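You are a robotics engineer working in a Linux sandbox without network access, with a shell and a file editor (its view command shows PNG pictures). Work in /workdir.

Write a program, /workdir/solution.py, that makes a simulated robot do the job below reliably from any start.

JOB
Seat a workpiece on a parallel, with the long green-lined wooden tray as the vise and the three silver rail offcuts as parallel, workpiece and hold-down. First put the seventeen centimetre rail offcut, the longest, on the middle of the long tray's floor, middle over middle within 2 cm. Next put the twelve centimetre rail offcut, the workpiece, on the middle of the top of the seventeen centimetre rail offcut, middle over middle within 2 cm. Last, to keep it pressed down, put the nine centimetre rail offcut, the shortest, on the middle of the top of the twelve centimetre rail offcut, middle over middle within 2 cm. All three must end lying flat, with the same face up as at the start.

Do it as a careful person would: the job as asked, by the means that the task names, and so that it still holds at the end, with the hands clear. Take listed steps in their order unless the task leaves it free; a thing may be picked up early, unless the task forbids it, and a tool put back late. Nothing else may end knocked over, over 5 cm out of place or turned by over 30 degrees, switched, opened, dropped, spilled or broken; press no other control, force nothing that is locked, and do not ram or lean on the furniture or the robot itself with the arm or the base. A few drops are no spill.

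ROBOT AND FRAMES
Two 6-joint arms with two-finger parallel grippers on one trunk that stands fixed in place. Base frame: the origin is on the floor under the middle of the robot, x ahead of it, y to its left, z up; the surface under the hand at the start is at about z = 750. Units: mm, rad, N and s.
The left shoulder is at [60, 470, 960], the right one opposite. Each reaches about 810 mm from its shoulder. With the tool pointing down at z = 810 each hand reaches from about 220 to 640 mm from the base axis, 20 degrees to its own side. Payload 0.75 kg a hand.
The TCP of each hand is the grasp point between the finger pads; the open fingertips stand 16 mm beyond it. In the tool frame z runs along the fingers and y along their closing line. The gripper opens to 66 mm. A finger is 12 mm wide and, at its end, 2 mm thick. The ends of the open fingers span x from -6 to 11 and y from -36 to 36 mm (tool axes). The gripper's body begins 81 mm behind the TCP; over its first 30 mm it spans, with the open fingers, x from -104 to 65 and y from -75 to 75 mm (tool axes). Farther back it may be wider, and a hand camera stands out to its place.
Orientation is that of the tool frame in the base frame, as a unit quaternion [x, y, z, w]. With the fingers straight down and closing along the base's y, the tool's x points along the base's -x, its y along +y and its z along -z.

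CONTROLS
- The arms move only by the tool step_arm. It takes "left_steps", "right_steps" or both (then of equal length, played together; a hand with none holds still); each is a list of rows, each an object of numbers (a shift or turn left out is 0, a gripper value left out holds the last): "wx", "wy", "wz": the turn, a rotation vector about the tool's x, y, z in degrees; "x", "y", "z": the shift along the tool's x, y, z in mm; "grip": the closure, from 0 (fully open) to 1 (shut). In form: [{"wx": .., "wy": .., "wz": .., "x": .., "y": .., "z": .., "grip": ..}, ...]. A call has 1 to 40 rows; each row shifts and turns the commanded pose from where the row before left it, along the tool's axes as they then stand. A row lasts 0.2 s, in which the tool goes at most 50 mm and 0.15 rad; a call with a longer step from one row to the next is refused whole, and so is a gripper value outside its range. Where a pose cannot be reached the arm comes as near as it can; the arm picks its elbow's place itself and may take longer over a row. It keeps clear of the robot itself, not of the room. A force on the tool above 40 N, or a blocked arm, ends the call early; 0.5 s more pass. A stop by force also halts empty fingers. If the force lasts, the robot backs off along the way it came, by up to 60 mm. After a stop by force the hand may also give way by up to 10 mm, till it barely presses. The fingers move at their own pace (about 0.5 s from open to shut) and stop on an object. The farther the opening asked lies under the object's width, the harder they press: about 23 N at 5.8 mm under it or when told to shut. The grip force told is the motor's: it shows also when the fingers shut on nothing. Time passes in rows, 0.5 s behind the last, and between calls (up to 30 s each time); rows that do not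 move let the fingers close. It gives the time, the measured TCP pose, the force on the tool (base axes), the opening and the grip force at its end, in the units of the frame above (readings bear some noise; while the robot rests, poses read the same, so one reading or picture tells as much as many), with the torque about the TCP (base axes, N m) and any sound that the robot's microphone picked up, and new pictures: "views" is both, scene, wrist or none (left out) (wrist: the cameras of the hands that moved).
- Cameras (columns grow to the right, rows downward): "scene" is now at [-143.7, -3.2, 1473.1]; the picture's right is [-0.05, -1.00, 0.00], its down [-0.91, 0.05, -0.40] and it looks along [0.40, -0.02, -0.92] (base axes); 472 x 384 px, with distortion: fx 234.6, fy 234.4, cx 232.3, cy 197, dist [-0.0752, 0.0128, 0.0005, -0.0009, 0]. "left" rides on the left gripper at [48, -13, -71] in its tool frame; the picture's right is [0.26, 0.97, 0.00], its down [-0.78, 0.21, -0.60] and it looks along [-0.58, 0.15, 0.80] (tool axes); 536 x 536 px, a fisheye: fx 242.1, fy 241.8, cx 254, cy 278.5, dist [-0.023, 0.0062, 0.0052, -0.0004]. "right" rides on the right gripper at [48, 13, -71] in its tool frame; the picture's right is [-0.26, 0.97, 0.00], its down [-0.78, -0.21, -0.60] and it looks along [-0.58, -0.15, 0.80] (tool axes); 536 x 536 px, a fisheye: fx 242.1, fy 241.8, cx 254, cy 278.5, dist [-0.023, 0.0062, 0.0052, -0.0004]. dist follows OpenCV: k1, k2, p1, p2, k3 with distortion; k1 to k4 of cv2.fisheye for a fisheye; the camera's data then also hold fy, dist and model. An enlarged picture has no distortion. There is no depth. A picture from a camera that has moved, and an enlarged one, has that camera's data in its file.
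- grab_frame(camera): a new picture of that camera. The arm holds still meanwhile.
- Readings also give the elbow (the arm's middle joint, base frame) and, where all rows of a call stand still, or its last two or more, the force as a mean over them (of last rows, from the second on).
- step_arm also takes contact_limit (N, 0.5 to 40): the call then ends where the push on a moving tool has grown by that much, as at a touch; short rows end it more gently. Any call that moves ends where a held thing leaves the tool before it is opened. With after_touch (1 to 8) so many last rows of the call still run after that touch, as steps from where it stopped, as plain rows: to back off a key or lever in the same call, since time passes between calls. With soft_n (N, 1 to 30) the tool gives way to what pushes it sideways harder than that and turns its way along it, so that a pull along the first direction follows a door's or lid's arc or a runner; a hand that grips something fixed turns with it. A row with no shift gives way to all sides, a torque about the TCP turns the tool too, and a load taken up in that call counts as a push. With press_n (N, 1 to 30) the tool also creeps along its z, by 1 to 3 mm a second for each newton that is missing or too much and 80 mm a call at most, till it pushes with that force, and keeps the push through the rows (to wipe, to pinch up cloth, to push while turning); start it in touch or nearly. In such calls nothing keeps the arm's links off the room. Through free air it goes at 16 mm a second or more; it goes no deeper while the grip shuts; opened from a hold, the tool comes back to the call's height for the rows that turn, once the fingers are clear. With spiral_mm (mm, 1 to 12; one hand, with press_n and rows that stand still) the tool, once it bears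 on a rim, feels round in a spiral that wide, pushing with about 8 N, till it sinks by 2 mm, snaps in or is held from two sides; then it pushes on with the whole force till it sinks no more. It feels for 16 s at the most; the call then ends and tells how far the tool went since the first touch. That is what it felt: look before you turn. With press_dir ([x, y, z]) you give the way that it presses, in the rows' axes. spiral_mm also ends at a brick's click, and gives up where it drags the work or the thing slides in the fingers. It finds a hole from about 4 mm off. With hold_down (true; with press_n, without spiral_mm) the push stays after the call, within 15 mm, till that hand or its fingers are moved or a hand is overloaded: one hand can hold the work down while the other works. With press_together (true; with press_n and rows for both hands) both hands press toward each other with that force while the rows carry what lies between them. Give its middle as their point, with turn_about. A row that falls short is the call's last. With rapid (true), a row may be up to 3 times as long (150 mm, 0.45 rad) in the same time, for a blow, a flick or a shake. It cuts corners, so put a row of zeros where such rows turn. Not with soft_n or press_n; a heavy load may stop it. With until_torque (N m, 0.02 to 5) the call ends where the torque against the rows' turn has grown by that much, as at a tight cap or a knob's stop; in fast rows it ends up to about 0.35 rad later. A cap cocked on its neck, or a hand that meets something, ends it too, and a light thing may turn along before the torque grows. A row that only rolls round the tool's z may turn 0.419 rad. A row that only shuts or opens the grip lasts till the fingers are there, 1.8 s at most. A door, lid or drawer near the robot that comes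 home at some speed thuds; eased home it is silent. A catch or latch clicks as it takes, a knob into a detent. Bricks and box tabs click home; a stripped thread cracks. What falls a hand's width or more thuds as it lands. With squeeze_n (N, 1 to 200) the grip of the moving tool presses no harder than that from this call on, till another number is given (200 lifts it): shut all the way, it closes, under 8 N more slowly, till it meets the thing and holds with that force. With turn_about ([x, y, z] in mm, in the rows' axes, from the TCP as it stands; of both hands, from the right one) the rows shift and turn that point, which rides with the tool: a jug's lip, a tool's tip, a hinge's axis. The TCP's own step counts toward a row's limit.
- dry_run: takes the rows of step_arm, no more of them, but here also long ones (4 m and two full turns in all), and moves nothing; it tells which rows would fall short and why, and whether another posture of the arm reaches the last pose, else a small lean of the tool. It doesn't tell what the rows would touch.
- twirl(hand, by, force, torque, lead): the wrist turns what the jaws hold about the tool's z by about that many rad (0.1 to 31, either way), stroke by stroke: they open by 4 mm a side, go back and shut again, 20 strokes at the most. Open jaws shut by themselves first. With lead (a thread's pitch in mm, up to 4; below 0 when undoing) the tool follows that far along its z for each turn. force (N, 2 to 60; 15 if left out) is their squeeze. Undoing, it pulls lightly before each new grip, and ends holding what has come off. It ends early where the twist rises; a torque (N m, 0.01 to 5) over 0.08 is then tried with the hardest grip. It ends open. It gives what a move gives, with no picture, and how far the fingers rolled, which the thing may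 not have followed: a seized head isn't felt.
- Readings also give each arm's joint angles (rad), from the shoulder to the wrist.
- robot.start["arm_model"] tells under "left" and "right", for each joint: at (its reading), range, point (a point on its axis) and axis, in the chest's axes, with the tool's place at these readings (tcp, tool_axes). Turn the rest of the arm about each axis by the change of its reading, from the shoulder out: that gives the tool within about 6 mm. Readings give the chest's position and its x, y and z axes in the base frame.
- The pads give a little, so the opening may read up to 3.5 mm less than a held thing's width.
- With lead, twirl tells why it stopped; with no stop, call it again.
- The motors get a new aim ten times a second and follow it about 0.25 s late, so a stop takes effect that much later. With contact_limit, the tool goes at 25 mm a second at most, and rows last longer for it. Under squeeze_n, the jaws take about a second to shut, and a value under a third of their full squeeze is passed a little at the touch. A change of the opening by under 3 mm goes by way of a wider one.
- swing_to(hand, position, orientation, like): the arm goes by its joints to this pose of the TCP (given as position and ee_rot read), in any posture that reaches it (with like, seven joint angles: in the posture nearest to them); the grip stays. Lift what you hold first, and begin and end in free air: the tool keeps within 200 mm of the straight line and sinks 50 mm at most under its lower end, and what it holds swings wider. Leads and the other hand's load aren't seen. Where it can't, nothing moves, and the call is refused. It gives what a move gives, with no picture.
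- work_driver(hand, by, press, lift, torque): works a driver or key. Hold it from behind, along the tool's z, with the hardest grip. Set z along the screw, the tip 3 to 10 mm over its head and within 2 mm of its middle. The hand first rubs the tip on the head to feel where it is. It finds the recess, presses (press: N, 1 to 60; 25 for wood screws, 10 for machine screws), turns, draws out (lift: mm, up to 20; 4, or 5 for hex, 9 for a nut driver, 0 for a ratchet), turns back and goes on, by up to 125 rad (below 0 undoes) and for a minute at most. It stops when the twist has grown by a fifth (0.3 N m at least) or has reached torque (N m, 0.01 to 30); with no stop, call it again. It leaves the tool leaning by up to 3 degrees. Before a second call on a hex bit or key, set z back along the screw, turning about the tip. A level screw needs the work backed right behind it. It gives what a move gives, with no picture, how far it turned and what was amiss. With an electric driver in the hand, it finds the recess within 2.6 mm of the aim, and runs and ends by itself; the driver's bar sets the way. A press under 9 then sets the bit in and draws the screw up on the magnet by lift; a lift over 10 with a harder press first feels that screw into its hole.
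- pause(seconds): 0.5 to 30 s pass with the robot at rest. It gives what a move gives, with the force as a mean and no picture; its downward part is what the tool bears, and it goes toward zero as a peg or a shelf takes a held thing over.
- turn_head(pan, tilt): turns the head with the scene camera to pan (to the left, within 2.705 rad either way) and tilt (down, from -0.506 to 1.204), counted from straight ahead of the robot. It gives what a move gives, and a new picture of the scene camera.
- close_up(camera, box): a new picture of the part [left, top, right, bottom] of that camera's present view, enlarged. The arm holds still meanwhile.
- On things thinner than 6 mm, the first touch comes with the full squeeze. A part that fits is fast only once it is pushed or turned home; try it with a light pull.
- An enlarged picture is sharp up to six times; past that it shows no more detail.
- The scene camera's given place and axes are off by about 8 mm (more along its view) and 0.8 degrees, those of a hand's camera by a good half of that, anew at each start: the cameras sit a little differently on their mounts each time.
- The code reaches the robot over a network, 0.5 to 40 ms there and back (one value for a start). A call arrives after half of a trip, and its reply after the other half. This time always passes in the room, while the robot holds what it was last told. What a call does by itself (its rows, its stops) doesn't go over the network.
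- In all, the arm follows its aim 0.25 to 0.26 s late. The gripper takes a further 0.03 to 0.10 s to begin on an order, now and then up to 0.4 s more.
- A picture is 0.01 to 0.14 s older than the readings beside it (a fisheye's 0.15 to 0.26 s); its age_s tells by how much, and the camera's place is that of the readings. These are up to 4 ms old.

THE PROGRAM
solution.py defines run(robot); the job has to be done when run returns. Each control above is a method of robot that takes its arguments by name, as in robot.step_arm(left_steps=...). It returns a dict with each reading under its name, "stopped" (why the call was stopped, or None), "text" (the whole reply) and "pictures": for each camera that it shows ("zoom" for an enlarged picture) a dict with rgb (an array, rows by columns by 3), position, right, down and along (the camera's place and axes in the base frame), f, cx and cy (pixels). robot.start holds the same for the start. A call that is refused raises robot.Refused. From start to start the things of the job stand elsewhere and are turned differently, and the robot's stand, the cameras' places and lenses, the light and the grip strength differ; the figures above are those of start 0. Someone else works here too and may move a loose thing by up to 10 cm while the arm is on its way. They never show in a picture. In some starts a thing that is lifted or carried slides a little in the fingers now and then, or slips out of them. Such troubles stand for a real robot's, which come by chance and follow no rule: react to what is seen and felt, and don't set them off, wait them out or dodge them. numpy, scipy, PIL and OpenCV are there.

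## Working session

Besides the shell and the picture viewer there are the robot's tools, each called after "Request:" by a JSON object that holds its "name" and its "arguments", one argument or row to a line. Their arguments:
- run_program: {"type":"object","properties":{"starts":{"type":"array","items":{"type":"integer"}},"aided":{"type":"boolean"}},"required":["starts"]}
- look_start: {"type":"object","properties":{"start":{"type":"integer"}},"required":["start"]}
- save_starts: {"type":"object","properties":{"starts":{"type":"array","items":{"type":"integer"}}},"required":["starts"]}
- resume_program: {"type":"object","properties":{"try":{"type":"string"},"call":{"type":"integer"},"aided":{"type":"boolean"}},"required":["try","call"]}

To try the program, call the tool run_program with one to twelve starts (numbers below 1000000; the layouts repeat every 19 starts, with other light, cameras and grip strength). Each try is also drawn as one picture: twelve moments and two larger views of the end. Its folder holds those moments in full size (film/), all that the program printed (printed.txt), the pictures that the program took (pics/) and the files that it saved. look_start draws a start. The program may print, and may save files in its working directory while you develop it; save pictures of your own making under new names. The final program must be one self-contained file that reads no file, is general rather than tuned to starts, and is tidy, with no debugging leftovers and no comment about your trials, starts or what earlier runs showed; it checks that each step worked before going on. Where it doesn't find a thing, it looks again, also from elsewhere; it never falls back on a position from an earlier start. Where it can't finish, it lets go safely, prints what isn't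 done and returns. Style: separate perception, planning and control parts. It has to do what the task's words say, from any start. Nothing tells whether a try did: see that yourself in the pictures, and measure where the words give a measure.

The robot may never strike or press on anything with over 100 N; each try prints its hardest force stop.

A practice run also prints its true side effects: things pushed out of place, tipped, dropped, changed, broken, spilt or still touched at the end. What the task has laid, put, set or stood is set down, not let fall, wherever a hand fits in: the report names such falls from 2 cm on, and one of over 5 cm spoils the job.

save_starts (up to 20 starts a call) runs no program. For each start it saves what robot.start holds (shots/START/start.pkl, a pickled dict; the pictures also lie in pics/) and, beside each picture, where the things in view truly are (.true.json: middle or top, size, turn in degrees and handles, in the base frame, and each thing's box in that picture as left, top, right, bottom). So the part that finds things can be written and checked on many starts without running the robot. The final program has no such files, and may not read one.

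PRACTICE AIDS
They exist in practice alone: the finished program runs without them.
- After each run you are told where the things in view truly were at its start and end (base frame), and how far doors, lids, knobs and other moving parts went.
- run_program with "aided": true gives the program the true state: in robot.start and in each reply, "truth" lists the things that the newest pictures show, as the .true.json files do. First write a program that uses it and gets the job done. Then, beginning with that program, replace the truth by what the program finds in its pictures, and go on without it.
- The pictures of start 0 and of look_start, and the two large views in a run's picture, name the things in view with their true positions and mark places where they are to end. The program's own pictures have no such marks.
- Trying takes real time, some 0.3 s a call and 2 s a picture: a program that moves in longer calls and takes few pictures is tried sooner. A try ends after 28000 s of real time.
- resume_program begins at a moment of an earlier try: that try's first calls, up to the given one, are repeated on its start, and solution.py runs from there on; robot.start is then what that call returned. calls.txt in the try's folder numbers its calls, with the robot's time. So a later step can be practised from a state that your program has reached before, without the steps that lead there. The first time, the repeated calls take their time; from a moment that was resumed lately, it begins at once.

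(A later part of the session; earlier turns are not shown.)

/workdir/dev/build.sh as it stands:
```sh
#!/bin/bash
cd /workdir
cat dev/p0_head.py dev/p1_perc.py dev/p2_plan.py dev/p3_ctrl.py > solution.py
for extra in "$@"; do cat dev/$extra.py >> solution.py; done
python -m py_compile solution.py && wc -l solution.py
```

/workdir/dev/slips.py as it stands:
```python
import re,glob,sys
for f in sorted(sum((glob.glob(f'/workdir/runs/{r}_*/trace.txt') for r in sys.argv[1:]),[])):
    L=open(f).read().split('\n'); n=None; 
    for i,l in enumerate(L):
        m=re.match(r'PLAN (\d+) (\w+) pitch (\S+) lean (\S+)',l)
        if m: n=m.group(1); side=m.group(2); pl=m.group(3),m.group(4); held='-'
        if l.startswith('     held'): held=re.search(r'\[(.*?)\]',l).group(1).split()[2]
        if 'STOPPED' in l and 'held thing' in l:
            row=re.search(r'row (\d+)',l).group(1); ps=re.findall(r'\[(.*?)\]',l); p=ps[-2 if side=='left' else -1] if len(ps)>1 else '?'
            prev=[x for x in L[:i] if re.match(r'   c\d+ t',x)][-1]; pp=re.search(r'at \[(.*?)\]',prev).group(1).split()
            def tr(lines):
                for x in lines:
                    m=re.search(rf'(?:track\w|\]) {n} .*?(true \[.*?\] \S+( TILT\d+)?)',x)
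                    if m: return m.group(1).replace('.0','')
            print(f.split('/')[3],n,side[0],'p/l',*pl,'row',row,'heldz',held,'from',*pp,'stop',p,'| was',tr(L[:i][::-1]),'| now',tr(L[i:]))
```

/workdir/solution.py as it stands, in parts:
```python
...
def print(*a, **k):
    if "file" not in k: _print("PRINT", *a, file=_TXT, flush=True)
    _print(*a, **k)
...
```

```bash
cd /workdir; ls runs | sed 's/_start.*//' | sort | uniq -c | tr '\n' ' '; echo; python dev/slips.py 017 018 019 020 021 022 023 024 025 026 027 028 029 030 031 032 033 034 043 044 | cut -c1-220; cat dev/drop.py | head -40
```

```text
      1 002       1 003       1 004      10 005       1 006       1 007       1 008       2 009       1 010       3 011       5 012       6 013       7 014       1 015       1 016       6 017       8 018       6 019       6 020       1 021       6 022       2 023      12 024      12 025       1 026       1 027       1 028       1 029       1 030       1 031       1 032      12 033      12 034       1 035       1 036       1 037       1 038       1 039       1 040       1 041       1 042      12 043      12 044 
017_start13 90 l p/l 15 0 row 28 heldz 7.3 from 414.5 356.2 806.7 stop 417.4, 135.4, 833.9 | was true [412, 351, 800] -91 TILT1 | now true [411, 173, 772] 30 TILT13
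017_start15 90 l p/l 5 0 row 15 heldz 7.9 from 293. 249.2 812.5 stop 353.0, 208.2, 804.9 | was true [284, 244, 803] -90 | now true [321, 215, 763] -128
018_start21 120 r p/l 20 0 row 30 heldz 6.6 from 395.3 -244.7 810.2 stop 482.3, -84.5, 823.7 | was true [403, -243, 803] -90 | now true [480, -131, 784] -175 TILT15
018_start21 120 r p/l 25 0 row 8 heldz 9.3 from 485.2 -85.8 823.1 stop 482.2, -8.1, 822.0 | was true [490, -93, 816] 178 TILT1 | now true [487, -23, 793] 178
018_start22 120 r p/l 0 0 row 1 heldz - from 330.2 -313.1 812.7 stop 331.9, -311.1, 814.3 | was true [331, -309, 763] -89 | now true [327, -356, 763] -94 TILT90
018_start22 90 r p/l 0 0 row 10 heldz 6.5 from 280.9 -12.1 809.5 stop 320.1, -109.0, 844.2 | was true [278, -11, 803] 174 | now true [283, -63, 763] -171 TILT90
018_start24 120 r p/l 5 0 row 13 heldz 10.2 from 315.3 -299.2 811.6 stop 357.4, -227.8, 813.3 | was true [319, -301, 805] -90 | now true [346, -265, 763] 128 TILT90
018_start25 120 r p/l 0 0 row 20 heldz 8.4 from 374.3 -306.8 812. stop 387.4, -269.7, 822.7 | was true [371, -307, 805] -90 | now true [388, -301, 763] 123 TILT90
018_start25 120 r p/l 0 0 row 1 heldz - from 388.8 -300.6 812.3 stop 389.2, -299.8, 811.7 | was true [388, -301, 763] 123 TILT90 | now true [390, -309, 763] -159 TILT90
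019_start21 90 l p/l 0 0 row 4 heldz - from 395.7 264.2 793.5 stop 400.4, 264.3, 807.1 | was true [394, 264, 763] -90 | now true [396, 255, 763] -92
019_start24 170 r p/l 0 0 row 5 heldz - from 256.6 -128.9 791.7 stop 260.9, -122.9, 816.4 | was true [257, -127, 763] 0 | now true [265, -124, 763] -4
019_start24 170 r p/l 0 0 row 5 heldz - from 270.6 -123.3 788.7 stop 265.4, -126.1, 814.0 | was true [265, -124, 763] -4 | now true [266, -125, 763] -5
019_start24 170 r p/l 5 0 row 12 heldz 9.2 from 263.5 -129. 811.7 stop 352.2, -63.9, 804.8 | was true [266, -125, 803] -4 | now true [306, -83, 775] -18 TILT17
020_start21 90 r p/l 25 0 row 10 heldz 7.6 from 486.9 -193.2 811.2 stop 496.7, -113.5, 846.1 | was true [492, -200, 806] 179 TILT1 | now true [503, -176, 773] 138 TILT14
020_start21 90 r p/l 20 0 row 7 heldz 10.1 from 376.9 -71.6 813.1 stop 412.0, -104.2, 836.9 | was true [381, -83, 806] 178 | now true [386, -85, 763] -170
020_start23 170 r p/l -5 0 row 5 heldz - from 267.2 -106.2 785.1 stop 270.0, -105.1, 811.0 | was true [274, -114, 763] -8 | now true [274, -114, 763] -8
020_start25 170 r p/l 0 0 row 5 heldz - from 361.7 -137.5 793.2 stop 362.4, -135.3, 812.0 | was true [364, -140, 768] -1 | now true [347, -142, 768] -168 TILT90
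020_start25 170 r p/l -10 0 row 5 heldz - from 369.1 -97.7 797.7 stop 373.6, -101.4, 817.8 | was true [373, -112, 768] -173 TILT90 | now true [388, -109, 768] -126 TILT90
020_start35 170 r p/l -2 -20 row 4 heldz - from 209.4 -65.3 772.2 stop 218.1, -68.1, 785.8 | was true [206, -70, 763] 0 | now true [205, -70, 763] -2
020_start35 170 r p/l -2 -30 row 4 heldz - from 209.3 -64.8 773.8 stop 218.1, -70.0, 788.2 | was true [205, -70, 763] -2 | now true [206, -71, 763] -4
020_start35 170 r p/l -1 -25 row 4 heldz - from 212.2 -67.5 771.8 stop 222.1, -72.1, 785.5 | was true [206, -71, 763] -4 | now true [205, -72, 763] -5
020_start35 170 r p/l -0 -30 row 4 heldz - from 210. -65.5 773.7 stop 215.5, -70.0, 783.3 | was true [205, -72, 763] -5 | now true [198, -70, 763] -6
022_start13 90 l p/l 10 0 row 13 heldz 7.7 from 418.5 349.8 813.8 stop 419.4, 248.1, 810.6 | was true [414, 353, 807] -90 | now true [419, 285, 763] -136
022_start13 90 l p/l 10 0 row 5 heldz - from 417.9 283.5 785.6 stop 422.9, 282.5, 813.0 | was true [419, 285, 763] -136 | now true [422, 292, 763] -126
022_start13 90 l p/l 10 0 row 5 heldz - from 421.7 292.1 784.3 stop 428.0, 291.1, 812.8 | was true [422, 292, 763] -126 | now true [436, 304, 763] -127
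022_start13 90 l p/l 10 0 row 5 heldz - from 437.7 299.7 786.1 stop 442.5, 302.0, 813.0 | was true [436, 304, 763] -127 | now true [446, 311, 763] -128
022_start15 120 l p/l 0 0 row 5 heldz - from 286.3 -15.9 786.8 stop 287.6, -14.6, 811.2 | was true [283, -14, 763] -5 | now true [282, -15, 763] -6
022_start15 90 l p/l 0 0 row 7 heldz - from 402.2 177.2 800.1 stop 405.5, 203.6, 809.3 | was true [403, 177, 774] 180 TILT15 | now true [403, 209, 763] -180
022_start22 90 r p/l 0 0 row 9 heldz 7.3 from 280.9 -13.2 810.1 stop 313.5, -99.7, 843.1 | was true [278, -12, 803] 175 | now true [275, -48, 763] -19 TILT90
022_start23 170 r p/l -0 5 row 5 heldz - from 232.8 -55.3 782.4 stop 242.7, -53.6, 808.4 | was true [235, -58, 763] 0 | now true [245, -61, 763] -1
022_start23 90 l p/l 15 0 row 29 heldz 9.4 from 266.7 181.9 813.8 stop 377.9, 42.2, 850.6 | was true [268, 186, 807] -90 | now true [397, 105, 772] -90 TILT93
022_start25 120 r p/l 0 0 row 20 heldz 6.7 from 281. -185. 811.3 stop 389.6, -234.4, 812.9 | was true [282, -189, 805] 5 | now true [377, -259, 776] 14 TILT13
022_start25 90 r p/l 0 0 row 5 heldz - from 265.6 -33.1 783.9 stop 268.5, -31.1, 814.4 | was true [269, -40, 763] -174 | now true [288, -39, 763] -173 TILT90
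024_start13 90 l p/l 15 0 row 18 heldz 8.6 from 412.2 356.2 811.8 stop 416.8, 205.6, 809.3 | was true [412, 351, 803] -90 | now true [398, 251, 763] -38
024_start15 90 l p/l 5 0 row 29 heldz 8.7 from 293.7 249.5 813.1 stop 395.7, 122.0, 833.6 | was true [284, 244, 802] -90 TILT1 | now true [390, 199, 763] 49 TILT90
024_start22 120 r p/l 0 0 row 5 heldz - from 266.8 -295.9 783.9 stop 270.1, -292.3, 816.3 | was true [263, -292, 763] -90 | now true [267, -283, 763] -90
024_start23 90 l p/l 15 0 row 5 heldz - from 275.1 180.5 786.2 stop 267.7, 182.2, 814.5 | was true [267, 185, 763] -90 | now true [274, 187, 763] -76
024_start24 170 r p/l 0 0 row 13 heldz 8.5 from 279.6 -46.6 809.2 stop 355.4, -29.1, 805.5 | was true [283, -44, 801] -1 | now true [321, -38, 779] -34
024_start24 90 l p/l 5 0 row 28 heldz 7.1 from 305.9 246.4 810.1 stop 374.0, 83.6, 833.7 | was true [307, 245, 803] -90 | now true [377, 133, 775] -137 TILT17
024_start25 90 r p/l 0 0 row 5 heldz - from 267.4 -33.5 784.8 stop 267.4, -33.0, 813.8 | was true [269, -40, 763] -174 | now true [230, -45, 763] -23 TILT90
025_start38 170 r p/l 0 0 row 5 heldz - from 244.4 82.1 788.3 stop 246.6, 78.0, 816.8 | was None | now None
025_start38 90 l p/l 15 0 row 5 heldz - from 335.2 346.2 781.4 stop 331.4, 341.9, 813.5 | was None | now None
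025_start39 170 r p/l 0 0 row 5 heldz - from 236.7 -117.6 789.1 stop 243.1, -116.5, 815.8 | was None | now None
025_start41 170 r p/l 0 0 row 5 heldz - from 252.4 28.6 791.4 stop 254.7, 34.2, 819.3 | was None | now None
025_start44 90 l p/l 0 0 row 5 heldz - from 387.4 135.8 784.7 stop 383.5, 133.8, 821.7 | was None | now None
025_start44 90 r p/l 0 0 row 5 heldz - from 274.9 -99.7 782.6 stop 273.3, -100.4, 810.8 | was None | now None
025_start45 90 l p/l 10 0 row 29 heldz 7.5 from 339.6 227.9 813.2 stop 426.6, 86.4, 830.7 | was None | now None
025_start47 120 r p/l 5 0 row 3 heldz - from 427.2 -296.2 786.1 stop 433.5, -291.6, 813.1 | was None | now None
033_start13 90 l p/l 10 0 row 11 heldz 8.5 from 411.8 349.1 814.3 stop 412.1, 268.1, 809.1 | was true [411, 353, 807] -90 | now true [397, 306, 763] -91
033_start15 170 l p/l 0 0 row 5 heldz - from 281.3 -32.9 781.6 stop 282.0, -32.8, 808.2 | was true [277, -35, 763] 0 | now true [286, -36, 763] -1
033_start15 170 l p/l -10 0 row 16 heldz 9.6 from 286.5 -21.5 810.7 stop 364.2, 19.3, 809.8 | was true [283, -35, 804] -1 | now true [327, -19, 777] -46 TILT9
033_start15 120 r p/l 10 0 row 18 heldz 8.6 from 279. -190.3 812.5 stop 356.7, -129.0, 816.2 | was true [273, -198, 805] -89 TILT1 | now true [303, -154, 763] -65 TILT90
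033_start15 90 l p/l 5 0 row 25 heldz 7.3 from 289.8 250.3 810.5 stop 401.4, 159.3, 824.2 | was true [282, 245, 801] -90 | now true [379, 184, 772] -162 TILT12
033_start21 90 r p/l 25 0 row 1 heldz - from 383.6 77.9 818.8 stop 385.4, 74.0, 819.8 | was true [387, 70, 763] 179 | now true [403, 76, 763] 10 TILT90
033_start21 90 r p/l 30 0 row 5 heldz - from 396.3 70.5 780.8 stop 399.5, 79.1, 817.8 | was true [404, 74, 763] 2 TILT90 | now true [391, 74, 763] -144 TILT90
033_start21 90 l p/l 15 0 row 11 heldz 9.1 from 388.3 81.3 815.9 stop 377.9, -48.5, 811.4 | was true [390, 77, 805] -68 TILT90 | now true [384, -17, 763] -173 TILT90
033_start23 170 r p/l 0 0 row 5 heldz 18.3 from 280.8 -14.1 807.8 stop 284.8, -9.4, 823.2 | was true [289, -18, 787] 1 | now true [273, -21, 763] -4
033_start25 170 r p/l 0 0 row 18 heldz 8.2 from 281.8 -128.9 810.5 stop 383.4, -132.9, 810.9 | was true [283, -133, 803] 0 | now true [361, -140, 768] -168 TILT90
033_start39 90 l p/l 5 0 row 21 heldz 9.4 from 405.4 225.2 813.1 stop 341.9, 123.1, 812.3 | was true [406, 223, 802] -90 | now true [371, 163, 763] -136
033_start39 90 l p/l 5 0 row 5 heldz - from 370.1 168.3 787. stop 372.5, 162.4, 810.6 | was true [371, 163, 763] -136 | now true [347, 148, 763] -130 TILT90
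033_start41 170 r p/l 0 0 row 13 heldz 8.6 from 251.3 30. 815.5 stop 335.2, -74.8, 814.3 | was true [253, 31, 805] 0 | now true [281, -29, 763] -33 TILT90
033_start41 170 r p/l 0 0 row 17 heldz 10. from 278.6 -30.1 810.1 stop 371.2, -131.0, 812.9 | was true [279, -31, 799] 47 TILT90 | now true [351, -108, 768] 173 TILT90
033_start45 90 l p/l 10 0 row 18 heldz 6.4 from 341.9 227.6 814.9 stop 408.2, 169.6, 803.8 | was true [335, 232, 805] -91 TILT1 | now true [392, 188, 763] -157
033_start47 120 r p/l 5 0 row 3 heldz - from 427.8 -295.9 788.6 stop 432.7, -291.6, 807.2 | was true [426, -291, 763] -90 | now true [425, -289, 763] -90
043_start62 90 l p/l 5 0 row 5 heldz - from 390.5 275. 783.1 stop 393.1, 282.8, 812.4 | was true [387, 281, 763] -88 | now true [384, 290, 763] -93
043_start66 90 l p/l 30 0 row 5 heldz - from 334.1 144.6 791.5 stop 324.7, 146.7, 810.4 | was true [321, 144, 763] -90 | now true [329, 142, 763] -89
043_start67 90 l p/l 10 0 row 5 heldz - from 298.3 161.3 787.7 stop 292.5, 156.8, 815.8 | was true [297, 158, 763] -90 | now true [302, 154, 763] -92
043_start68 120 r p/l 0 0 row 24 heldz 8.7 from 436.1 -207.1 812.6 stop 416.5, -194.3, 819.9 | was true [432, -203, 804] -88 TILT1 | now true [415, -196, 772] -28 TILT11
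044_start79 90 l p/l 0 0 row 5 heldz - from 417.1 324.9 786.9 stop 418.0, 328.1, 814.7 | was true [412, 327, 763] -90 | now true [418, 335, 763] -86
044_start79 90 r p/l -10 0 row 15 heldz 7.9 from 274.8 -16.4 809. stop 393.0, -19.8, 854.3 | was true [279, -12, 803] 173 | now true [395, 33, 773] -171 TILT14
044_start80 120 r p/l 5 0 row 11 heldz 8.2 from 285.5 -375.4 812.5 stop 324.1, -297.6, 812.0 | was true [289, -375, 808] -91 | now true [312, -318, 763] -109
044_start80 90 l p/l 15 0 row 18 heldz 7.8 from 266. 183.7 811.1 stop 352.6, 112.4, 811.4 | was true [267, 184, 805] -90 | now true [360, 122, 763] -8 TILT90
044_start82 170 r p/l 0 0 row 15 heldz 9.5 from 281.6 -126.8 812.4 stop 364.1, -130.5, 813.7 | was true [283, -133, 804] 0 | now true [334, -131, 778] -38 TILT9

# ---- dev test: opens the fingers on the way, once for each rail, to try the recovery
_co = Job.carry_over; _dropped = set()
def _carry(job, plan, place):
    arm, n = plan.arm, job.length
    if n in _dropped or not plan.to_seat: return _co(job, plan, place)
    _dropped.add(n)
    rng = np.random.default_rng(int(abs(sum(job.robot.start["left_position"])) * 10) + n)
    way = arm.way[2:]
    if n == 170:
        inside = [(TRAY_HALF - np.abs(carry(inverse(job.tray), p[:3, 3])[:2])).min() for p in way]
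        d = rng.uniform(-30, 40); i = int(np.argmin(np.abs(np.array(inside) - d)))
    else:
        way = way + [plan.aloft(p) for p in straight_path(way[-1], at_height(plan.goal, way[-1][2, 3]), 10, 1)]
        d = rng.uniform(35, 140); i = int(np.argmin([abs(distance(p, plan.goal) - d) + 3 * abs(carry(inverse(plan.goal), p[:3, 3])[1]) for p in way]))
    arm.bring(way[i], STEADY, 6, way[:i])
    at = inverse(job.tray) @ arm.rail
    arm.jaws(40); arm._play(STILL); arm.withdraw(SAFE_Z); arm.jaws(0); arm.look()
    _p(f"DROP {n} d {d:.0f} at", _f(at), _tr(_NM[n])); _S["plans"].append(f"DROP{n}@{d:.0f}:tilt{_T[_NM[n]].get('tilt', 0)}")
    raise Trouble("test drop")
Job.carry_over = _carry
```

```bash
cd /workdir; grep -h "STOPPED\|does not follow" runs/044_*/trace.txt | cut -c1-120; python - <<'EOF'
import glob,re,numpy as np
E=[]
for f in glob.glob('/workdir/runs/044_*/trace.txt'):
    for l in open(f):
        m=re.search(r'err \[(.*?)\]',l)
        if m and 'feel' not in l: E.append((np.linalg.norm([float(x) for x in m.group(1).split()]),f.split('/')[3],l.strip()[:110]))
E.sort(reverse=True); print(len(E)); [print(round(e[0],1),*e[1:]) for e in E[:8]]
EOF
dev/build.sh; awk 'length>100' solution.py; python dev/unused.py
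```

```text
   STOPPED step_arm stopped in row 5 (left hand): the held thing left the tool; the comman [418.0, 328.1, 814.7] [301.3,
   STOPPED step_arm stopped in row 15 (right hand): the held thing left the tool; the comm [300.5, 404.3, 1031.3] [393.0
   STOPPED step_arm stopped in row 11 (right hand): the held thing left the tool; the comm [297.9, 401.7, 1036.6] [324.1
   STOPPED step_arm stopped in row 18 (left hand): the held thing left the tool; the comma [352.6, 112.4, 811.4] [300.4,
   STOPPED step_arm stopped in row 15 (right hand): the held thing left the tool; the comm [298.7, 400.0, 1034.9] [364.1
631
10.2 044_start88 c19 t34 r at [293.5 -83.  828.9] err [5.5 6.5 5.7] dq [ -2   1 -25  -3   4   3] fr [-21  24 -13  11] w40.2 el1
9.3 044_start78 c130 t205 r at [471.3 -43.8 923.6] err [-2.5 -2.8 -8.5] dq [ 2  2 21 -8 -7 11] fr [-18  18 -18   6] w39.4 el1.
8.9 044_start95 c4 t8 r at [ 300.3 -399.7 1038.9] err [0.3 0.3 8.9] dq [-12 -18 -14  16   7  -9] fr [-29  21  -6   8] w65.8 el
7.3 044_start88 c4 t7 r at [ 301.  -399.5 1037.2] err [1.  0.5 7.2] dq [ -6 -13 -13   9   5  -3] fr [-29  21  -6   8] w66.3 el
6.9 044_start74 c96 t146 l at [433.4 238.1 800.3] err [ 5.3 -3.5  2.7] dq [  1   2 -15  -3  -3  -1] fr [-22  23 -13  15] w40.1
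6.8 044_start78 c4 t8 r at [ 298.7 -400.1 1036.7] err [-1.3 -0.1  6.7] dq [ -9 -23  -3  12   2 -10] fr [-29  21  -6   8] w66.0
6.7 044_start80 c46 t61 r at [268.6  29.7 805.6] err [-1.5 -2.9 -5.9] dq [ 0  9  3  1  4 -1] fr [-29  22  -3   2] w25.2 el1.14
6.7 044_start76 c1 t3 l at [ 302.5  400.6 1036.2] err [2.5 0.6 6.2] dq [-16 -11 -11  14  -2 -22] fr [-29  21  -6   8] w66.1 el
1523 solution.py
unused def run
```

```bash
cd /workdir; cat dev/p1_perc.py
```

```text
# --------------------------------------------------------------------------- perception

# Outline of a fingertip as the hand camera sees it: tool x, distance behind the pad, tool z.
FINGER_OUTLINE = np.array([(-5.6, 0, -8.0), (-1.3, 0, 16.0), (8.0, 0, 16.0),
                           (8.0, 2.8, 16.0), (13.3, 11.8, -8.0)])
FISHEYE_RADIUS = 262                # px; a hand camera's picture is dark beyond
FAINTEST_EDGE = 0.05                # step in log brightness that still counts as an edge
FAINTEST_END = 0.035                # step at a rail's end over another rail; gloss stays below it
FAINTEST_LINING = 0.09              # step to the tray's green; a wall's shade stays below it
BARE_SLOPE = 0.025                  # log brightness per mm; grain and gloss stay below it


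@dataclass
class Play:
    """How a rail may lie off the pose at which it is expected, and what proves it there."""
    offsets: np.ndarray             # the shifts and turns that are tried
    slack: tuple                    # how far beyond them it may be off: along, up, and in pitch
    ends: int                       # how many of its ends must show
    least_merit: float


LYING = Play(grid(np.linspace(-20, 20, 15), np.linspace(-9, 9, 15), np.linspace(-9, 9, 7),
                  [0], [0], np.linspace(-3, 3, 3) * DEG), (20, 8, 6 * DEG), 1, 0.78)
GRIPPED = Play(grid([0], np.linspace(-3, 3, 7), np.linspace(-10, 4, 8),
                    [0], np.linspace(-15, 15, 11) * DEG, [0]), (0.5, 8, 6 * DEG), 0, 0.7)
STACKED = Play(grid(np.linspace(-12, 12, 13), np.linspace(-7, 7, 15), [0],
                    [0], [0], np.linspace(-6, 6, 7) * DEG), (20, 1, 0.3 * DEG), 1, 0.75)


def sample(image, pixels):
    """The image's values at these pixels, which may come in any shape."""
    flat = pixels.reshape(-1, 2).astype(np.float32)
    padded = np.resize(flat, (-(-len(flat) // 1024), 1024, 2))
    values = cv2.remap(image, padded, None, cv2.INTER_LINEAR, borderMode=cv2.BORDER_REPLICATE)
    layers = image.shape[2:]
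    return values.reshape(-1, *layers)[:len(flat)].reshape(pixels.shape[:-1] + layers)


class View:
    """A picture with its lens and its camera's pose."""

    def __init__(self, picture):
        axes = np.column_stack([picture["right"], picture["down"], picture["along"]])
        self.pose = make_pose(picture["position"], Rotation.from_matrix(axes).as_rotvec())
        self.focal = np.array([picture["f"], picture.get("fy", picture["f"])])
        self.centre = np.array([picture["cx"], picture["cy"]])
        self.fisheye = picture.get("model") == "fisheye"
        self.dist = np.array(picture.get("dist", np.zeros(5)), float)
        colours = cv2.GaussianBlur(np.asarray(picture["rgb"], np.float32), (0, 0), 0.9)
        self.red, self.green, self.blue = cv2.split(np.log(colours + 12))
        self.light = np.log(colours.min(axis=2) + 12)      # silver outshines any colour here
        self.colour = np.ptp([self.red, self.green, self.blue], axis=0)
        self.outline = np.dstack([self.light, -0.5 * self.light, -self.colour])   # on any ground
        self.clear = np.zeros_like(self.light)      # 1 where nothing hides the table
        self.clear[2:-2, 2:-2] = 1
        if self.fisheye:
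            rows, columns = np.indices(self.light.shape)
            outside = np.hypot(columns - self.centre[0], rows - self.centre[1]) > FISHEYE_RADIUS
            self.clear[outside] = 0

    def project(self, points):
        """The pixels of points in the base frame."""
        local = (np.asarray(points, float) - self.pose[:3, 3]) @ self.pose[:3, :3]
        if self.fisheye:
            radius = np.hypot(local[..., 0], local[..., 1]) + 1e-9
            angle = np.arctan2(radius, local[..., 2])
            flat = local[..., :2] * (angle * self._stretch(angle) / radius)[..., None]
        else:
            flat = local[..., :2] / np.maximum(local[..., 2:], 1.0)
            square = (flat ** 2).sum(axis=-1, keepdims=True)
            flat = flat * (1 + self.dist[0] * square + self.dist[1] * square ** 2)
        return flat * self.focal + self.centre

    def _stretch(self, angle):
        return np.polyval([*self.dist[3::-1], 1], np.minimum(angle, 1.3) ** 2)

    def sees(self, pixels):
        return sample(self.clear, pixels) > 0.99

    def hide(self, corners):
        """Marks the convex body with these corners as standing in the way of the view."""
        share = np.linspace(0, 1, 8)[:, None, None, None]
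        pixels = self.project(share * corners[:, None] + (1 - share) * corners[None])
        hull = cv2.convexHull(pixels.reshape(-1, 2).astype(np.int32))
        cv2.fillConvexPoly(self.clear, hull, 0)
        cv2.polylines(self.clear, [hull], True, 0, 5)

    def plan_pixels(self, frame, xs, ys):
        """The pixels of a grid in the frame's xy plane, with x down the rows."""
        x, y = np.meshgrid(xs, ys, indexing="ij")
        return self.project(carry(frame, np.stack([x, y, np.zeros_like(x)], axis=-1)))


@dataclass
class Edges:
    """Points on a thing's straight edges, in its own frame."""
    points: np.ndarray
    along: np.ndarray
    rising: np.ndarray              # across the edge, toward its side of higher values
    group: np.ndarray

    @staticmethod
    def of(lines, spacing):
        """Samples lines given as (start, end, rising, group)."""
        rows = []
        for start, end, rising, group in lines:
            start, end = np.array(start, float), np.array(end, float)
            length = np.linalg.norm(end - start)
            count = max(4, int(length / spacing))
            rows += [(start + (end - start) * (i + 0.5) / count, (end - start) / length,
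                      rising, group) for i in range(count)]
        return Edges(*map(np.array, zip(*rows)))

    def in_view(self, view, pose):
        """Each point's pixel, its edge's normal in the picture, and pixels per mm across it."""
        pixels = view.project(carry(pose, self.points))
        tangent = view.project(carry(pose, self.points + self.along)) - pixels
        normal = tangent[:, ::-1] * (1, -1) / np.linalg.norm(tangent, axis=1, keepdims=True)
        scale = ((view.project(carry(pose, self.points + self.rising)) - pixels) * normal).sum(1)
        return pixels, normal * np.sign(scale)[:, None], np.abs(scale)


@dataclass
class Fit:
    pose: np.ndarray
    support: dict                   # per group of edges, the share of points borne out
    shown: dict                     # per group of edges, the share of points in view


def rail_edges(length, spacing=4.0):
    """The borders of the two bright bands on top of a rail."""
    end = length / 2
    lines = []
    for side in (-1, 1):
        for y, rising, group in ((HALF, -1, "side"), (SLOT, 1, "slot")):
            lines.append(((2 - end, side * y, HALF), (end - 2, side * y, HALF),
                          (0, side * rising, 0), group))
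        for x, group in ((-end, "back"), (end, "front")):
            lines.append(((x, side * (SLOT + 1), HALF), (x, side * (HALF - 1), HALF),
                          (-np.sign(x), 0, 0), group))
    return Edges.of(lines, spacing)


def tray_edges(eye):
    """The border of the green as seen from eye (tray frame): a wall's foot, or the rim's top."""
    lines = []
    for axis, side in product((0, 1), (-1, 1)):
        outward, along = np.eye(3)[axis] * side, np.eye(3)[1 - axis]
        middle = outward * FLOOR_HALF[axis]
        if eye @ outward > FLOOR_HALF[axis]:
            middle[2] = RIM - 1
        reach = along * (FLOOR_HALF[1 - axis] - 8)
        lines.append((middle - reach, middle + reach, -outward, ("end", "side")[axis]))
    return Edges.of(lines, 3.0)


def finger_outline(width, side):
    x, behind, z = FINGER_OUTLINE.T
    return np.column_stack([x, side * (width / 2 + behind), z])


def finger_edges(width):
    lines = []
    for side in (-1, 1):
        heel, far, near, outer, back = finger_outline(width, side)
        lines += [(heel, far, (-1, 0, 0), side), (far, near, (0, -side, 0), side),
                  (outer, back, (1, 0, 0), side)]
    return Edges.of(lines, 1.2)


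def hide_fingers(view, tool, width):
    for side in (-1, 1):
        heel, far, near, outer, back = finger_outline(width, side)
        roots = [far + 3 * (heel - far), outer + 3 * (back - outer) + (8, 0, 0)]
        view.hide(carry(tool, [far, near, outer, *roots]))


def hide_rail(view, rail, length):
    view.hide(carry(rail, grid((-length / 2, length / 2), (-HALF, HALF), (-HALF, HALF))))


def nearest_edges(image, pixels, normal, reach):
    """How far along its normal (px) each pixel's edge lies, and how strong it is there."""
    steps = np.arange(-reach.max() - 1.5, reach.max() + 1.6, 0.5)
    line = pixels[:, None] + normal[:, None] * steps[:, None]
    beside = (normal[:, ::-1] * (1.2, -1.2))[:, None]
    profile = sum(sample(image, line + k * beside) for k in (-1, 0, 1)) / 3
    rise, steps = np.atleast_3d(profile[:, 4:] - profile[:, :-4]).max(axis=2), steps[2:-2]
    weight = np.clip(1 - 0.5 * (steps / reach[:, None]) ** 2, 0, 1)
    weight[np.abs(steps) > reach[:, None]] = 0
    peak = (rise[:, 1:-1] >= rise[:, :-2]) & (rise[:, 1:-1] > rise[:, 2:])
    merit = (np.sqrt(np.maximum(rise, 0)) * weight)[:, 1:-1] * peak
    rows, best = np.arange(len(pixels)), merit.argmax(axis=1)
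    before, at, after = (rise[rows, best + k] for k in range(3))
    fraction = np.clip(0.5 * (after - before) / np.maximum(2 * at - before - after, 1e-6), -1, 1)
    return steps[best + 1] + 0.5 * fraction, np.where(merit[rows, best] > 0, at, 0)


def fit_edges(view, image, edges, guess, spread, reaches, faintest=FAINTEST_EDGE):
    """Moves a model from its guessed pose onto the edges of the image.

    spread tells how far the guess may be off along and about the model's own axes, reaches
    how far (mm) from the model edges are sought in each round.
    """
    spread, state, pose = np.array(spread, float), np.zeros(6), guess

    def pose_at(values):
        return guess @ make_pose(*np.split(values * spread, 2))

    def misfit(values):
        off = ((view.project(carry(pose_at(values), edges.points[used])) - aim) * across).sum(1)
        return np.concatenate([off * np.sqrt(weight), values * 1.5])

    for reach in reaches:
        pixels, normal, scale = edges.in_view(view, pose)
        span = np.clip(reach * scale, 2.0, 30.0)
        offset, strength = nearest_edges(image, pixels, normal, span)
        used = view.sees(pixels) & (strength > faintest)
        if used.sum() < 12:
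            break
        aim, across = (pixels + normal * offset[:, None])[used], normal[used]
        weight = np.ones(used.sum())
        for _ in range(3):
            state = least_squares(misfit, state, method="lm", max_nfev=30).x
            off = misfit(state)[:-6] / np.sqrt(weight)
            weight = 1 / (1 + (off / (0.3 * span[used])) ** 2) ** 2
        pose = pose_at(state)
    pixels, normal, scale = edges.in_view(view, pose)
    offset, strength = nearest_edges(image, pixels, normal, np.clip(1.5 * scale, 2.5, 30.0))
    shown = view.sees(pixels)
    good = shown & (strength > faintest) & (np.abs(offset) < np.maximum(1.2, 0.8 * scale))
    groups = {name: edges.group == name for name in set(edges.group.tolist())}
    support = {name: good[of].sum() / max(shown[of].sum(), 1) for name, of in groups.items()}
    return Fit(pose, support, {name: shown[of].mean() for name, of in groups.items()})


def best_match(view, image, edges, guess, offsets):
    """The guess, shifted and turned by that offset which best puts the model on edges."""
    poses = np.array([guess @ make_pose(offset[:3], offset[3:]) for offset in offsets])
    smooth = cv2.GaussianBlur(image, (0, 0), 1.5)
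    sizes = {name: (edges.group == name).sum() for name in set(edges.group.tolist())}
    weight = np.array([sizes[name] ** -0.5 for name in edges.group.tolist()])
    normal = edges.in_view(view, guess)[1]
    pixels = view.project(np.einsum("kij,nj->kni", poses[:, :3, :3], edges.points)
                          + poses[:, None, :3, 3])
    rise = sample(smooth, pixels + 2 * normal) - sample(smooth, pixels - 2 * normal)
    merit = np.tanh(np.atleast_3d(rise).max(axis=2) / 0.2) * view.sees(pixels)
    return poses[(merit @ weight).argmax()]


def see_fingers(view, tool, width):
    """The tool's pose that puts the fingertips where the picture shows them, or None."""
    edges = finger_edges(width)
    offsets = grid(range(-12, 13), range(-10, 11), range(-10, 13, 2), [0], [0], [0])
    guess = best_match(view, view.green, edges, tool, offsets)
    fit = fit_edges(view, view.green, edges, guess, (4, 4, 4, *[0.3 * DEG] * 3), (2, 1.5, 1))
    return fit.pose if min(fit.support.values()) > 0.6 else None


def guess_tray(view, middle, reach):
    """The level pose for which most green-to-wood borders around middle vote."""
    step = 2.0
    ticks = np.arange(-reach, reach + step, step)
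    pixels = view.plan_pixels(make_pose((*middle, FLOOR_Z)), ticks, ticks)
    greenness = np.minimum(view.green - view.red, view.green - view.blue)
    green = cv2.GaussianBlur((sample(greenness, pixels) > 0.17).astype(np.float32), (0, 0), 1.5)
    wood = (sample(view.red - view.blue, pixels) > 0.2) & view.sees(pixels)
    slope = np.stack(np.gradient(green), axis=-1)
    border = (np.abs(green - 0.5) < 0.2) & (cv2.dilate(wood.astype(np.uint8), np.ones((5, 5))) > 0)
    points = ticks[np.argwhere(border)]
    inward = slope[border] / (np.linalg.norm(slope[border], axis=1, keepdims=True) + 1e-9)
    best, best_votes = None, 60
    for heading in np.arange(0, np.pi, 1.5 * DEG):
        axes = level_pose((0, 0, 0), heading)[:2, :2]
        local, facing = points @ axes, inward @ axes
        place, votes, among = np.zeros(2), 0, np.ones(len(points), bool)
        for axis in (1, 0):
            voters = among & (np.abs(facing[:, axis]) > 0.96)
            asked = local[voters, axis] + np.sign(facing[voters, axis]) * FLOOR_HALF[axis]
            tally = np.histogram(asked, np.append(ticks, ticks[-1] + step) - step / 2)[0]
            tally = gaussian_filter1d(tally.astype(float), 2.5) * 2.5 * np.sqrt(2 * np.pi)
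            place[axis], votes = ticks[tally.argmax()], votes + tally.max()
            among = np.abs(local[:, axis] - place[axis]) < FLOOR_HALF[axis]
        if votes > best_votes:
            best, best_votes = level_pose((*(middle + axes @ place), FLOOR_Z), heading), votes
    return best


def fit_tray(view, guess, slack, reaches, needs_end=True):
    """The tray's pose near the guess, or None. slack: how far height and tilt may be off.

    The stack may hide much of one side; the ends then make up for it. Where no end is needed
    and they are hardly in view, the tray keeps its place along its length.
    """
    edges = tray_edges(carry(inverse(guess), view.pose[:3, 3]))
    in_view = view.sees(edges.in_view(view, guess)[0])
    endless = not needs_end and in_view[edges.group == "end"].mean() < 0.3
    spread = 0.5 if endless else 30, 30, slack[0], slack[1], slack[1], 10 * DEG
    fit = fit_edges(view, view.green - view.red, edges, guess, spread, reaches, FAINTEST_LINING)
    ends = fit.support["end"] * fit.shown["end"]
    sides = fit.shown["side"] > 0.15 and fit.support["side"] > 0.65 - ends / 5
    return fit.pose if sides and (endless or ends > 0.06 and fit.support["end"] > 0.45) else None


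def find_tray(view, middle, reach, slack):
    guess = guess_tray(view, np.array(middle, float), reach)
    return None if guess is None else fit_tray(view, guess, slack, (15, 10, 6, 3, 2))


def stripe_evidence(plan):
    """Per cell of a plan (1 mm cells), how much the row around it looks like a rail's top."""
    rise = np.tanh(gaussian_filter1d(plan, 1.0, axis=1, order=1) / 0.05)
    up, down = maximum_filter1d(rise, 3, axis=1), maximum_filter1d(-rise, 3, axis=1)
    outer = np.minimum(np.roll(up, 12, axis=1), np.roll(down, -12, axis=1))
    slot = np.minimum(np.roll(down, 3, axis=1), np.roll(up, -3, axis=1))
    return 0.55 * outer + 0.45 * slot


def stripe_candidates(view, middle, z, reach, most=8):
    """Level poses, in the plane at height z, of places that look like part of a rail's top."""
    ticks = np.arange(-reach, reach + 1.0)
    pixels = view.plan_pixels(make_pose((*middle, z)), ticks, ticks)
    grey = (view.sees(pixels) & (sample(view.colour, pixels) < 0.4)).astype(np.float32)
    plan = np.dstack([sample(view.light, pixels), cv2.blur(grey, (15, 15))])
    size, found = int(2.83 * reach) | 1, []
    for heading in np.arange(0, np.pi, 4 * DEG):
        axes = level_pose((0, 0, 0), heading)[:2, :2]
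        back = np.column_stack([axes[::-1, ::-1], reach - axes[::-1].sum(axis=1) * (size // 2)])
        turned = cv2.warpAffine(plan, back, (size, size),
                                flags=cv2.INTER_LINEAR | cv2.WARP_INVERSE_MAP)
        merit = stripe_evidence(cv2.blur(turned[..., 0], (1, 9))) * (turned[..., 1] > 0.8)
        merit = cv2.blur(merit, (1, 70))
        for cell in np.argwhere((merit > 0.5) & (merit == cv2.dilate(merit, np.ones((41, 9))))):
            place = middle + axes @ (cell - size // 2)
            found.append((merit[tuple(cell)], level_pose((*place, z), heading)))
    kept = []
    for _, pose in sorted(found, key=lambda entry: -entry[0]):
        offsets = (np.abs(carry(inverse(other), pose[:3, 3])) for other in kept)
        if len(kept) < most and not any(x < 45 and y < 6 for x, y, _ in offsets):
            kept.append(pose)
    return kept


def sloped(view, stripe, slope):
    """The pose that climbs by this angle and that the view shows on the same line as the stripe."""
    along, across = stripe[:3, 0] + (0, 0, np.tan(slope)), stripe[:3, 1]
    normal = np.cross(stripe[:3, 0], stripe[:3, 3] - view.pose[:3, 3])
    x, y, z = along - across * (along @ normal) / (across @ normal)
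    pitch = make_pose(turn=(0, -np.arctan2(z, np.hypot(x, y)), 0))
    return level_pose(stripe[:3, 3], np.arctan2(y, x)) @ pitch


def slide_to_ends(view, stripe, length, scales):
    """The pose of a rail of this length on a stripe; it may look smaller or larger by scales."""
    best, best_merit = None, -np.inf
    xs, ys = np.arange(-220, 221.0), np.arange(-18, 19.0)
    bands = (np.abs(ys) > SLOT + 1) & (np.abs(ys) < HALF - 1)
    for turn in np.arange(-4, 4.1, 1.0) * DEG:
        frame = stripe @ level_pose((0, 0, 0), turn)
        plan = sample(view.light, view.plan_pixels(frame, xs, ys))
        total = np.cumsum(stripe_evidence(cv2.blur(plan, (1, 3)))[:, len(ys) // 2])
        rise = np.tanh(gaussian_filter1d(plan[:, bands].mean(axis=1), 1.2, order=1) / 0.08)
        for span in sorted({round(length * scale) for scale in scales}):
            first = np.arange(len(xs) // 2 - span, len(xs) // 2)
            last = first + span
            beyond = total[first - 3] - total[first - 18] + total[last + 18] - total[last + 3]
            ends = np.maximum(rise, -rise / 2)[first] + np.maximum(-rise, rise / 2)[last]
            merit = 2 * (total[last] - total[first]) / span - beyond / 30 + ends / 2
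            if merit.max() > best_merit:
                best_merit, best = merit.max(), frame.copy()
                top = carry(frame, (xs[first[merit.argmax()]] + span / 2, 0, 0))
                eye = view.pose[:3, 3]
                best[:3, 3] = eye + (top - eye) * length / span - HALF * frame[:3, 2]
    return best


def fit_rail(view, image, guess, length, slack, reaches):
    """Fits a rail near the guess. slack: how far it may be off along, up, and in pitch."""
    along, up, pitch = slack
    return fit_edges(view, image, rail_edges(length), guess,
                     (along, 20, up, 0.1 * DEG, pitch, 10 * DEG), reaches)


def rail_merit(fit, ends):
    """From 0 to 1, how well the picture bears out a rail and so many of its ends."""
    tips = sorted((fit.support[end] * (fit.shown[end] > 0.4) for end in ("back", "front")),
                  reverse=True)[:ends]
    if fit.shown["side"] < 0.2 or min([fit.support["side"], *tips]) < 0.5:
        return 0.0
    lines = 0.6 * fit.support["side"] + 0.4 * fit.support["slot"]
    return 0.75 * lines + 0.25 * np.mean(tips) if tips else lines


def find_rails(view, middle, reach, tops, lengths, slopes=(0,)):
    """The poses, by length, of the rails around middle whose top lies near one of tops."""
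    scales = np.arange(0.88, 1.13, 0.04) if view.fisheye else np.arange(0.96, 1.09, 0.03)
    slack = 20, 8, (6 if view.fisheye else 0.5) * DEG
    candidates = []
    for top in tops:
        stripes = stripe_candidates(view, np.array(middle), top, reach)
        for stripe, length, slope in product(stripes, lengths, slopes):
            guess = slide_to_ends(view, sloped(view, stripe, slope), length, scales)
            fit = fit_rail(view, view.outline, guess, length, slack, (4, 3, 2, 1.5))
            candidates.append((rail_merit(fit, ends=2), length, fit.pose))
    found = {}
    for merit, length, pose in sorted(candidates, key=lambda entry: -entry[0]):
        if merit > (0.88 if tilt_of(pose) < 10 * DEG else 0.92) and pose[2, 3] > TABLE_Z - 25:
            found.setdefault(length, pose)
    return found


def track_rail(view, guess, length, play):
    """The pose of a rail that is within this play of the guess, or None.

    A fit may be drawn to the edge of a rail beneath, so the guess itself competes too.
    """
    def merit(fit):
        return 10 * rail_merit(fit, play.ends) + rail_merit(fit, play.ends + 1)

    image = view.light if play is STACKED else view.outline
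    match = best_match(view, image, rail_edges(length), guess, play.offsets)
    fits = [fit_rail(view, image, start, length, play.slack, reaches)
            for start, reaches in ((guess, (3, 2, 1.5)), (match, (3, 2, 1.5)), (guess, ()))]
    best = max(fits, key=merit)
    return best.pose if rail_merit(best, play.ends) > play.least_merit else None


def shows_ends(view, rail, length):
    """Whether some edge, bright or dark, crosses a rail's top near each of its ends in view."""
    top, bands = raised(rail, HALF), (-10, -8, -6, 6, 8, 10)
    for end in (-length / 2, length / 2):
        pixels = view.plan_pixels(top, end + np.arange(-5, 6), bands)
        profile = sample(view.outline, pixels).mean(axis=1)
        if view.sees(pixels).all() and np.abs(profile[2:] - profile[:-2]).max() < FAINTEST_END:
            return False
    return True


def find_stacked(view, seat, length):
    """The pose of a rail on this seat, or None.

    From above, the rail below looks much the same; but it runs on where this one would end,
    and a fit that may sink goes down to it.
    """
    rail = track_rail(view, seat, length, STACKED)
    if rail is None or not shows_ends(view, rail, length):
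        return None
    free = fit_rail(view, view.light, rail, length, (20, 15, 0.3 * DEG), (4, 3, 2, 1.5))
    return rail if abs(free.pose[2, 3] - seat[2, 3]) < HALF else None


def is_missing(view, rail, length):
    """Whether the view shows that a rail, of which little may be in sight, is not there."""
    fit = fit_edges(view, view.light, rail_edges(length, 1.0), rail,
                    (3, 3, 0.3, 0.1 * DEG, 0.1 * DEG, 0.1 * DEG), (4, 3, 2))
    return fit.shown["side"] * length > 4 and sum(fit.support.values()) < 1


def is_bare(view, frame, half_length, half_width):
    """Whether no edge of anything crosses this rectangle of the frame's xy plane."""
    pixels = view.plan_pixels(frame, np.arange(-half_length, half_length + 1.0),
                              np.arange(-half_width, half_width + 1.0))
    plans = (cv2.GaussianBlur(sample(channel, pixels), (0, 0), 2)
             for channel in (view.red, view.green, view.blue))
    steepest = max(np.hypot(*np.gradient(plan)).max() for plan in plans)
    return view.sees(pixels).all() and steepest < BARE_SLOPE
```

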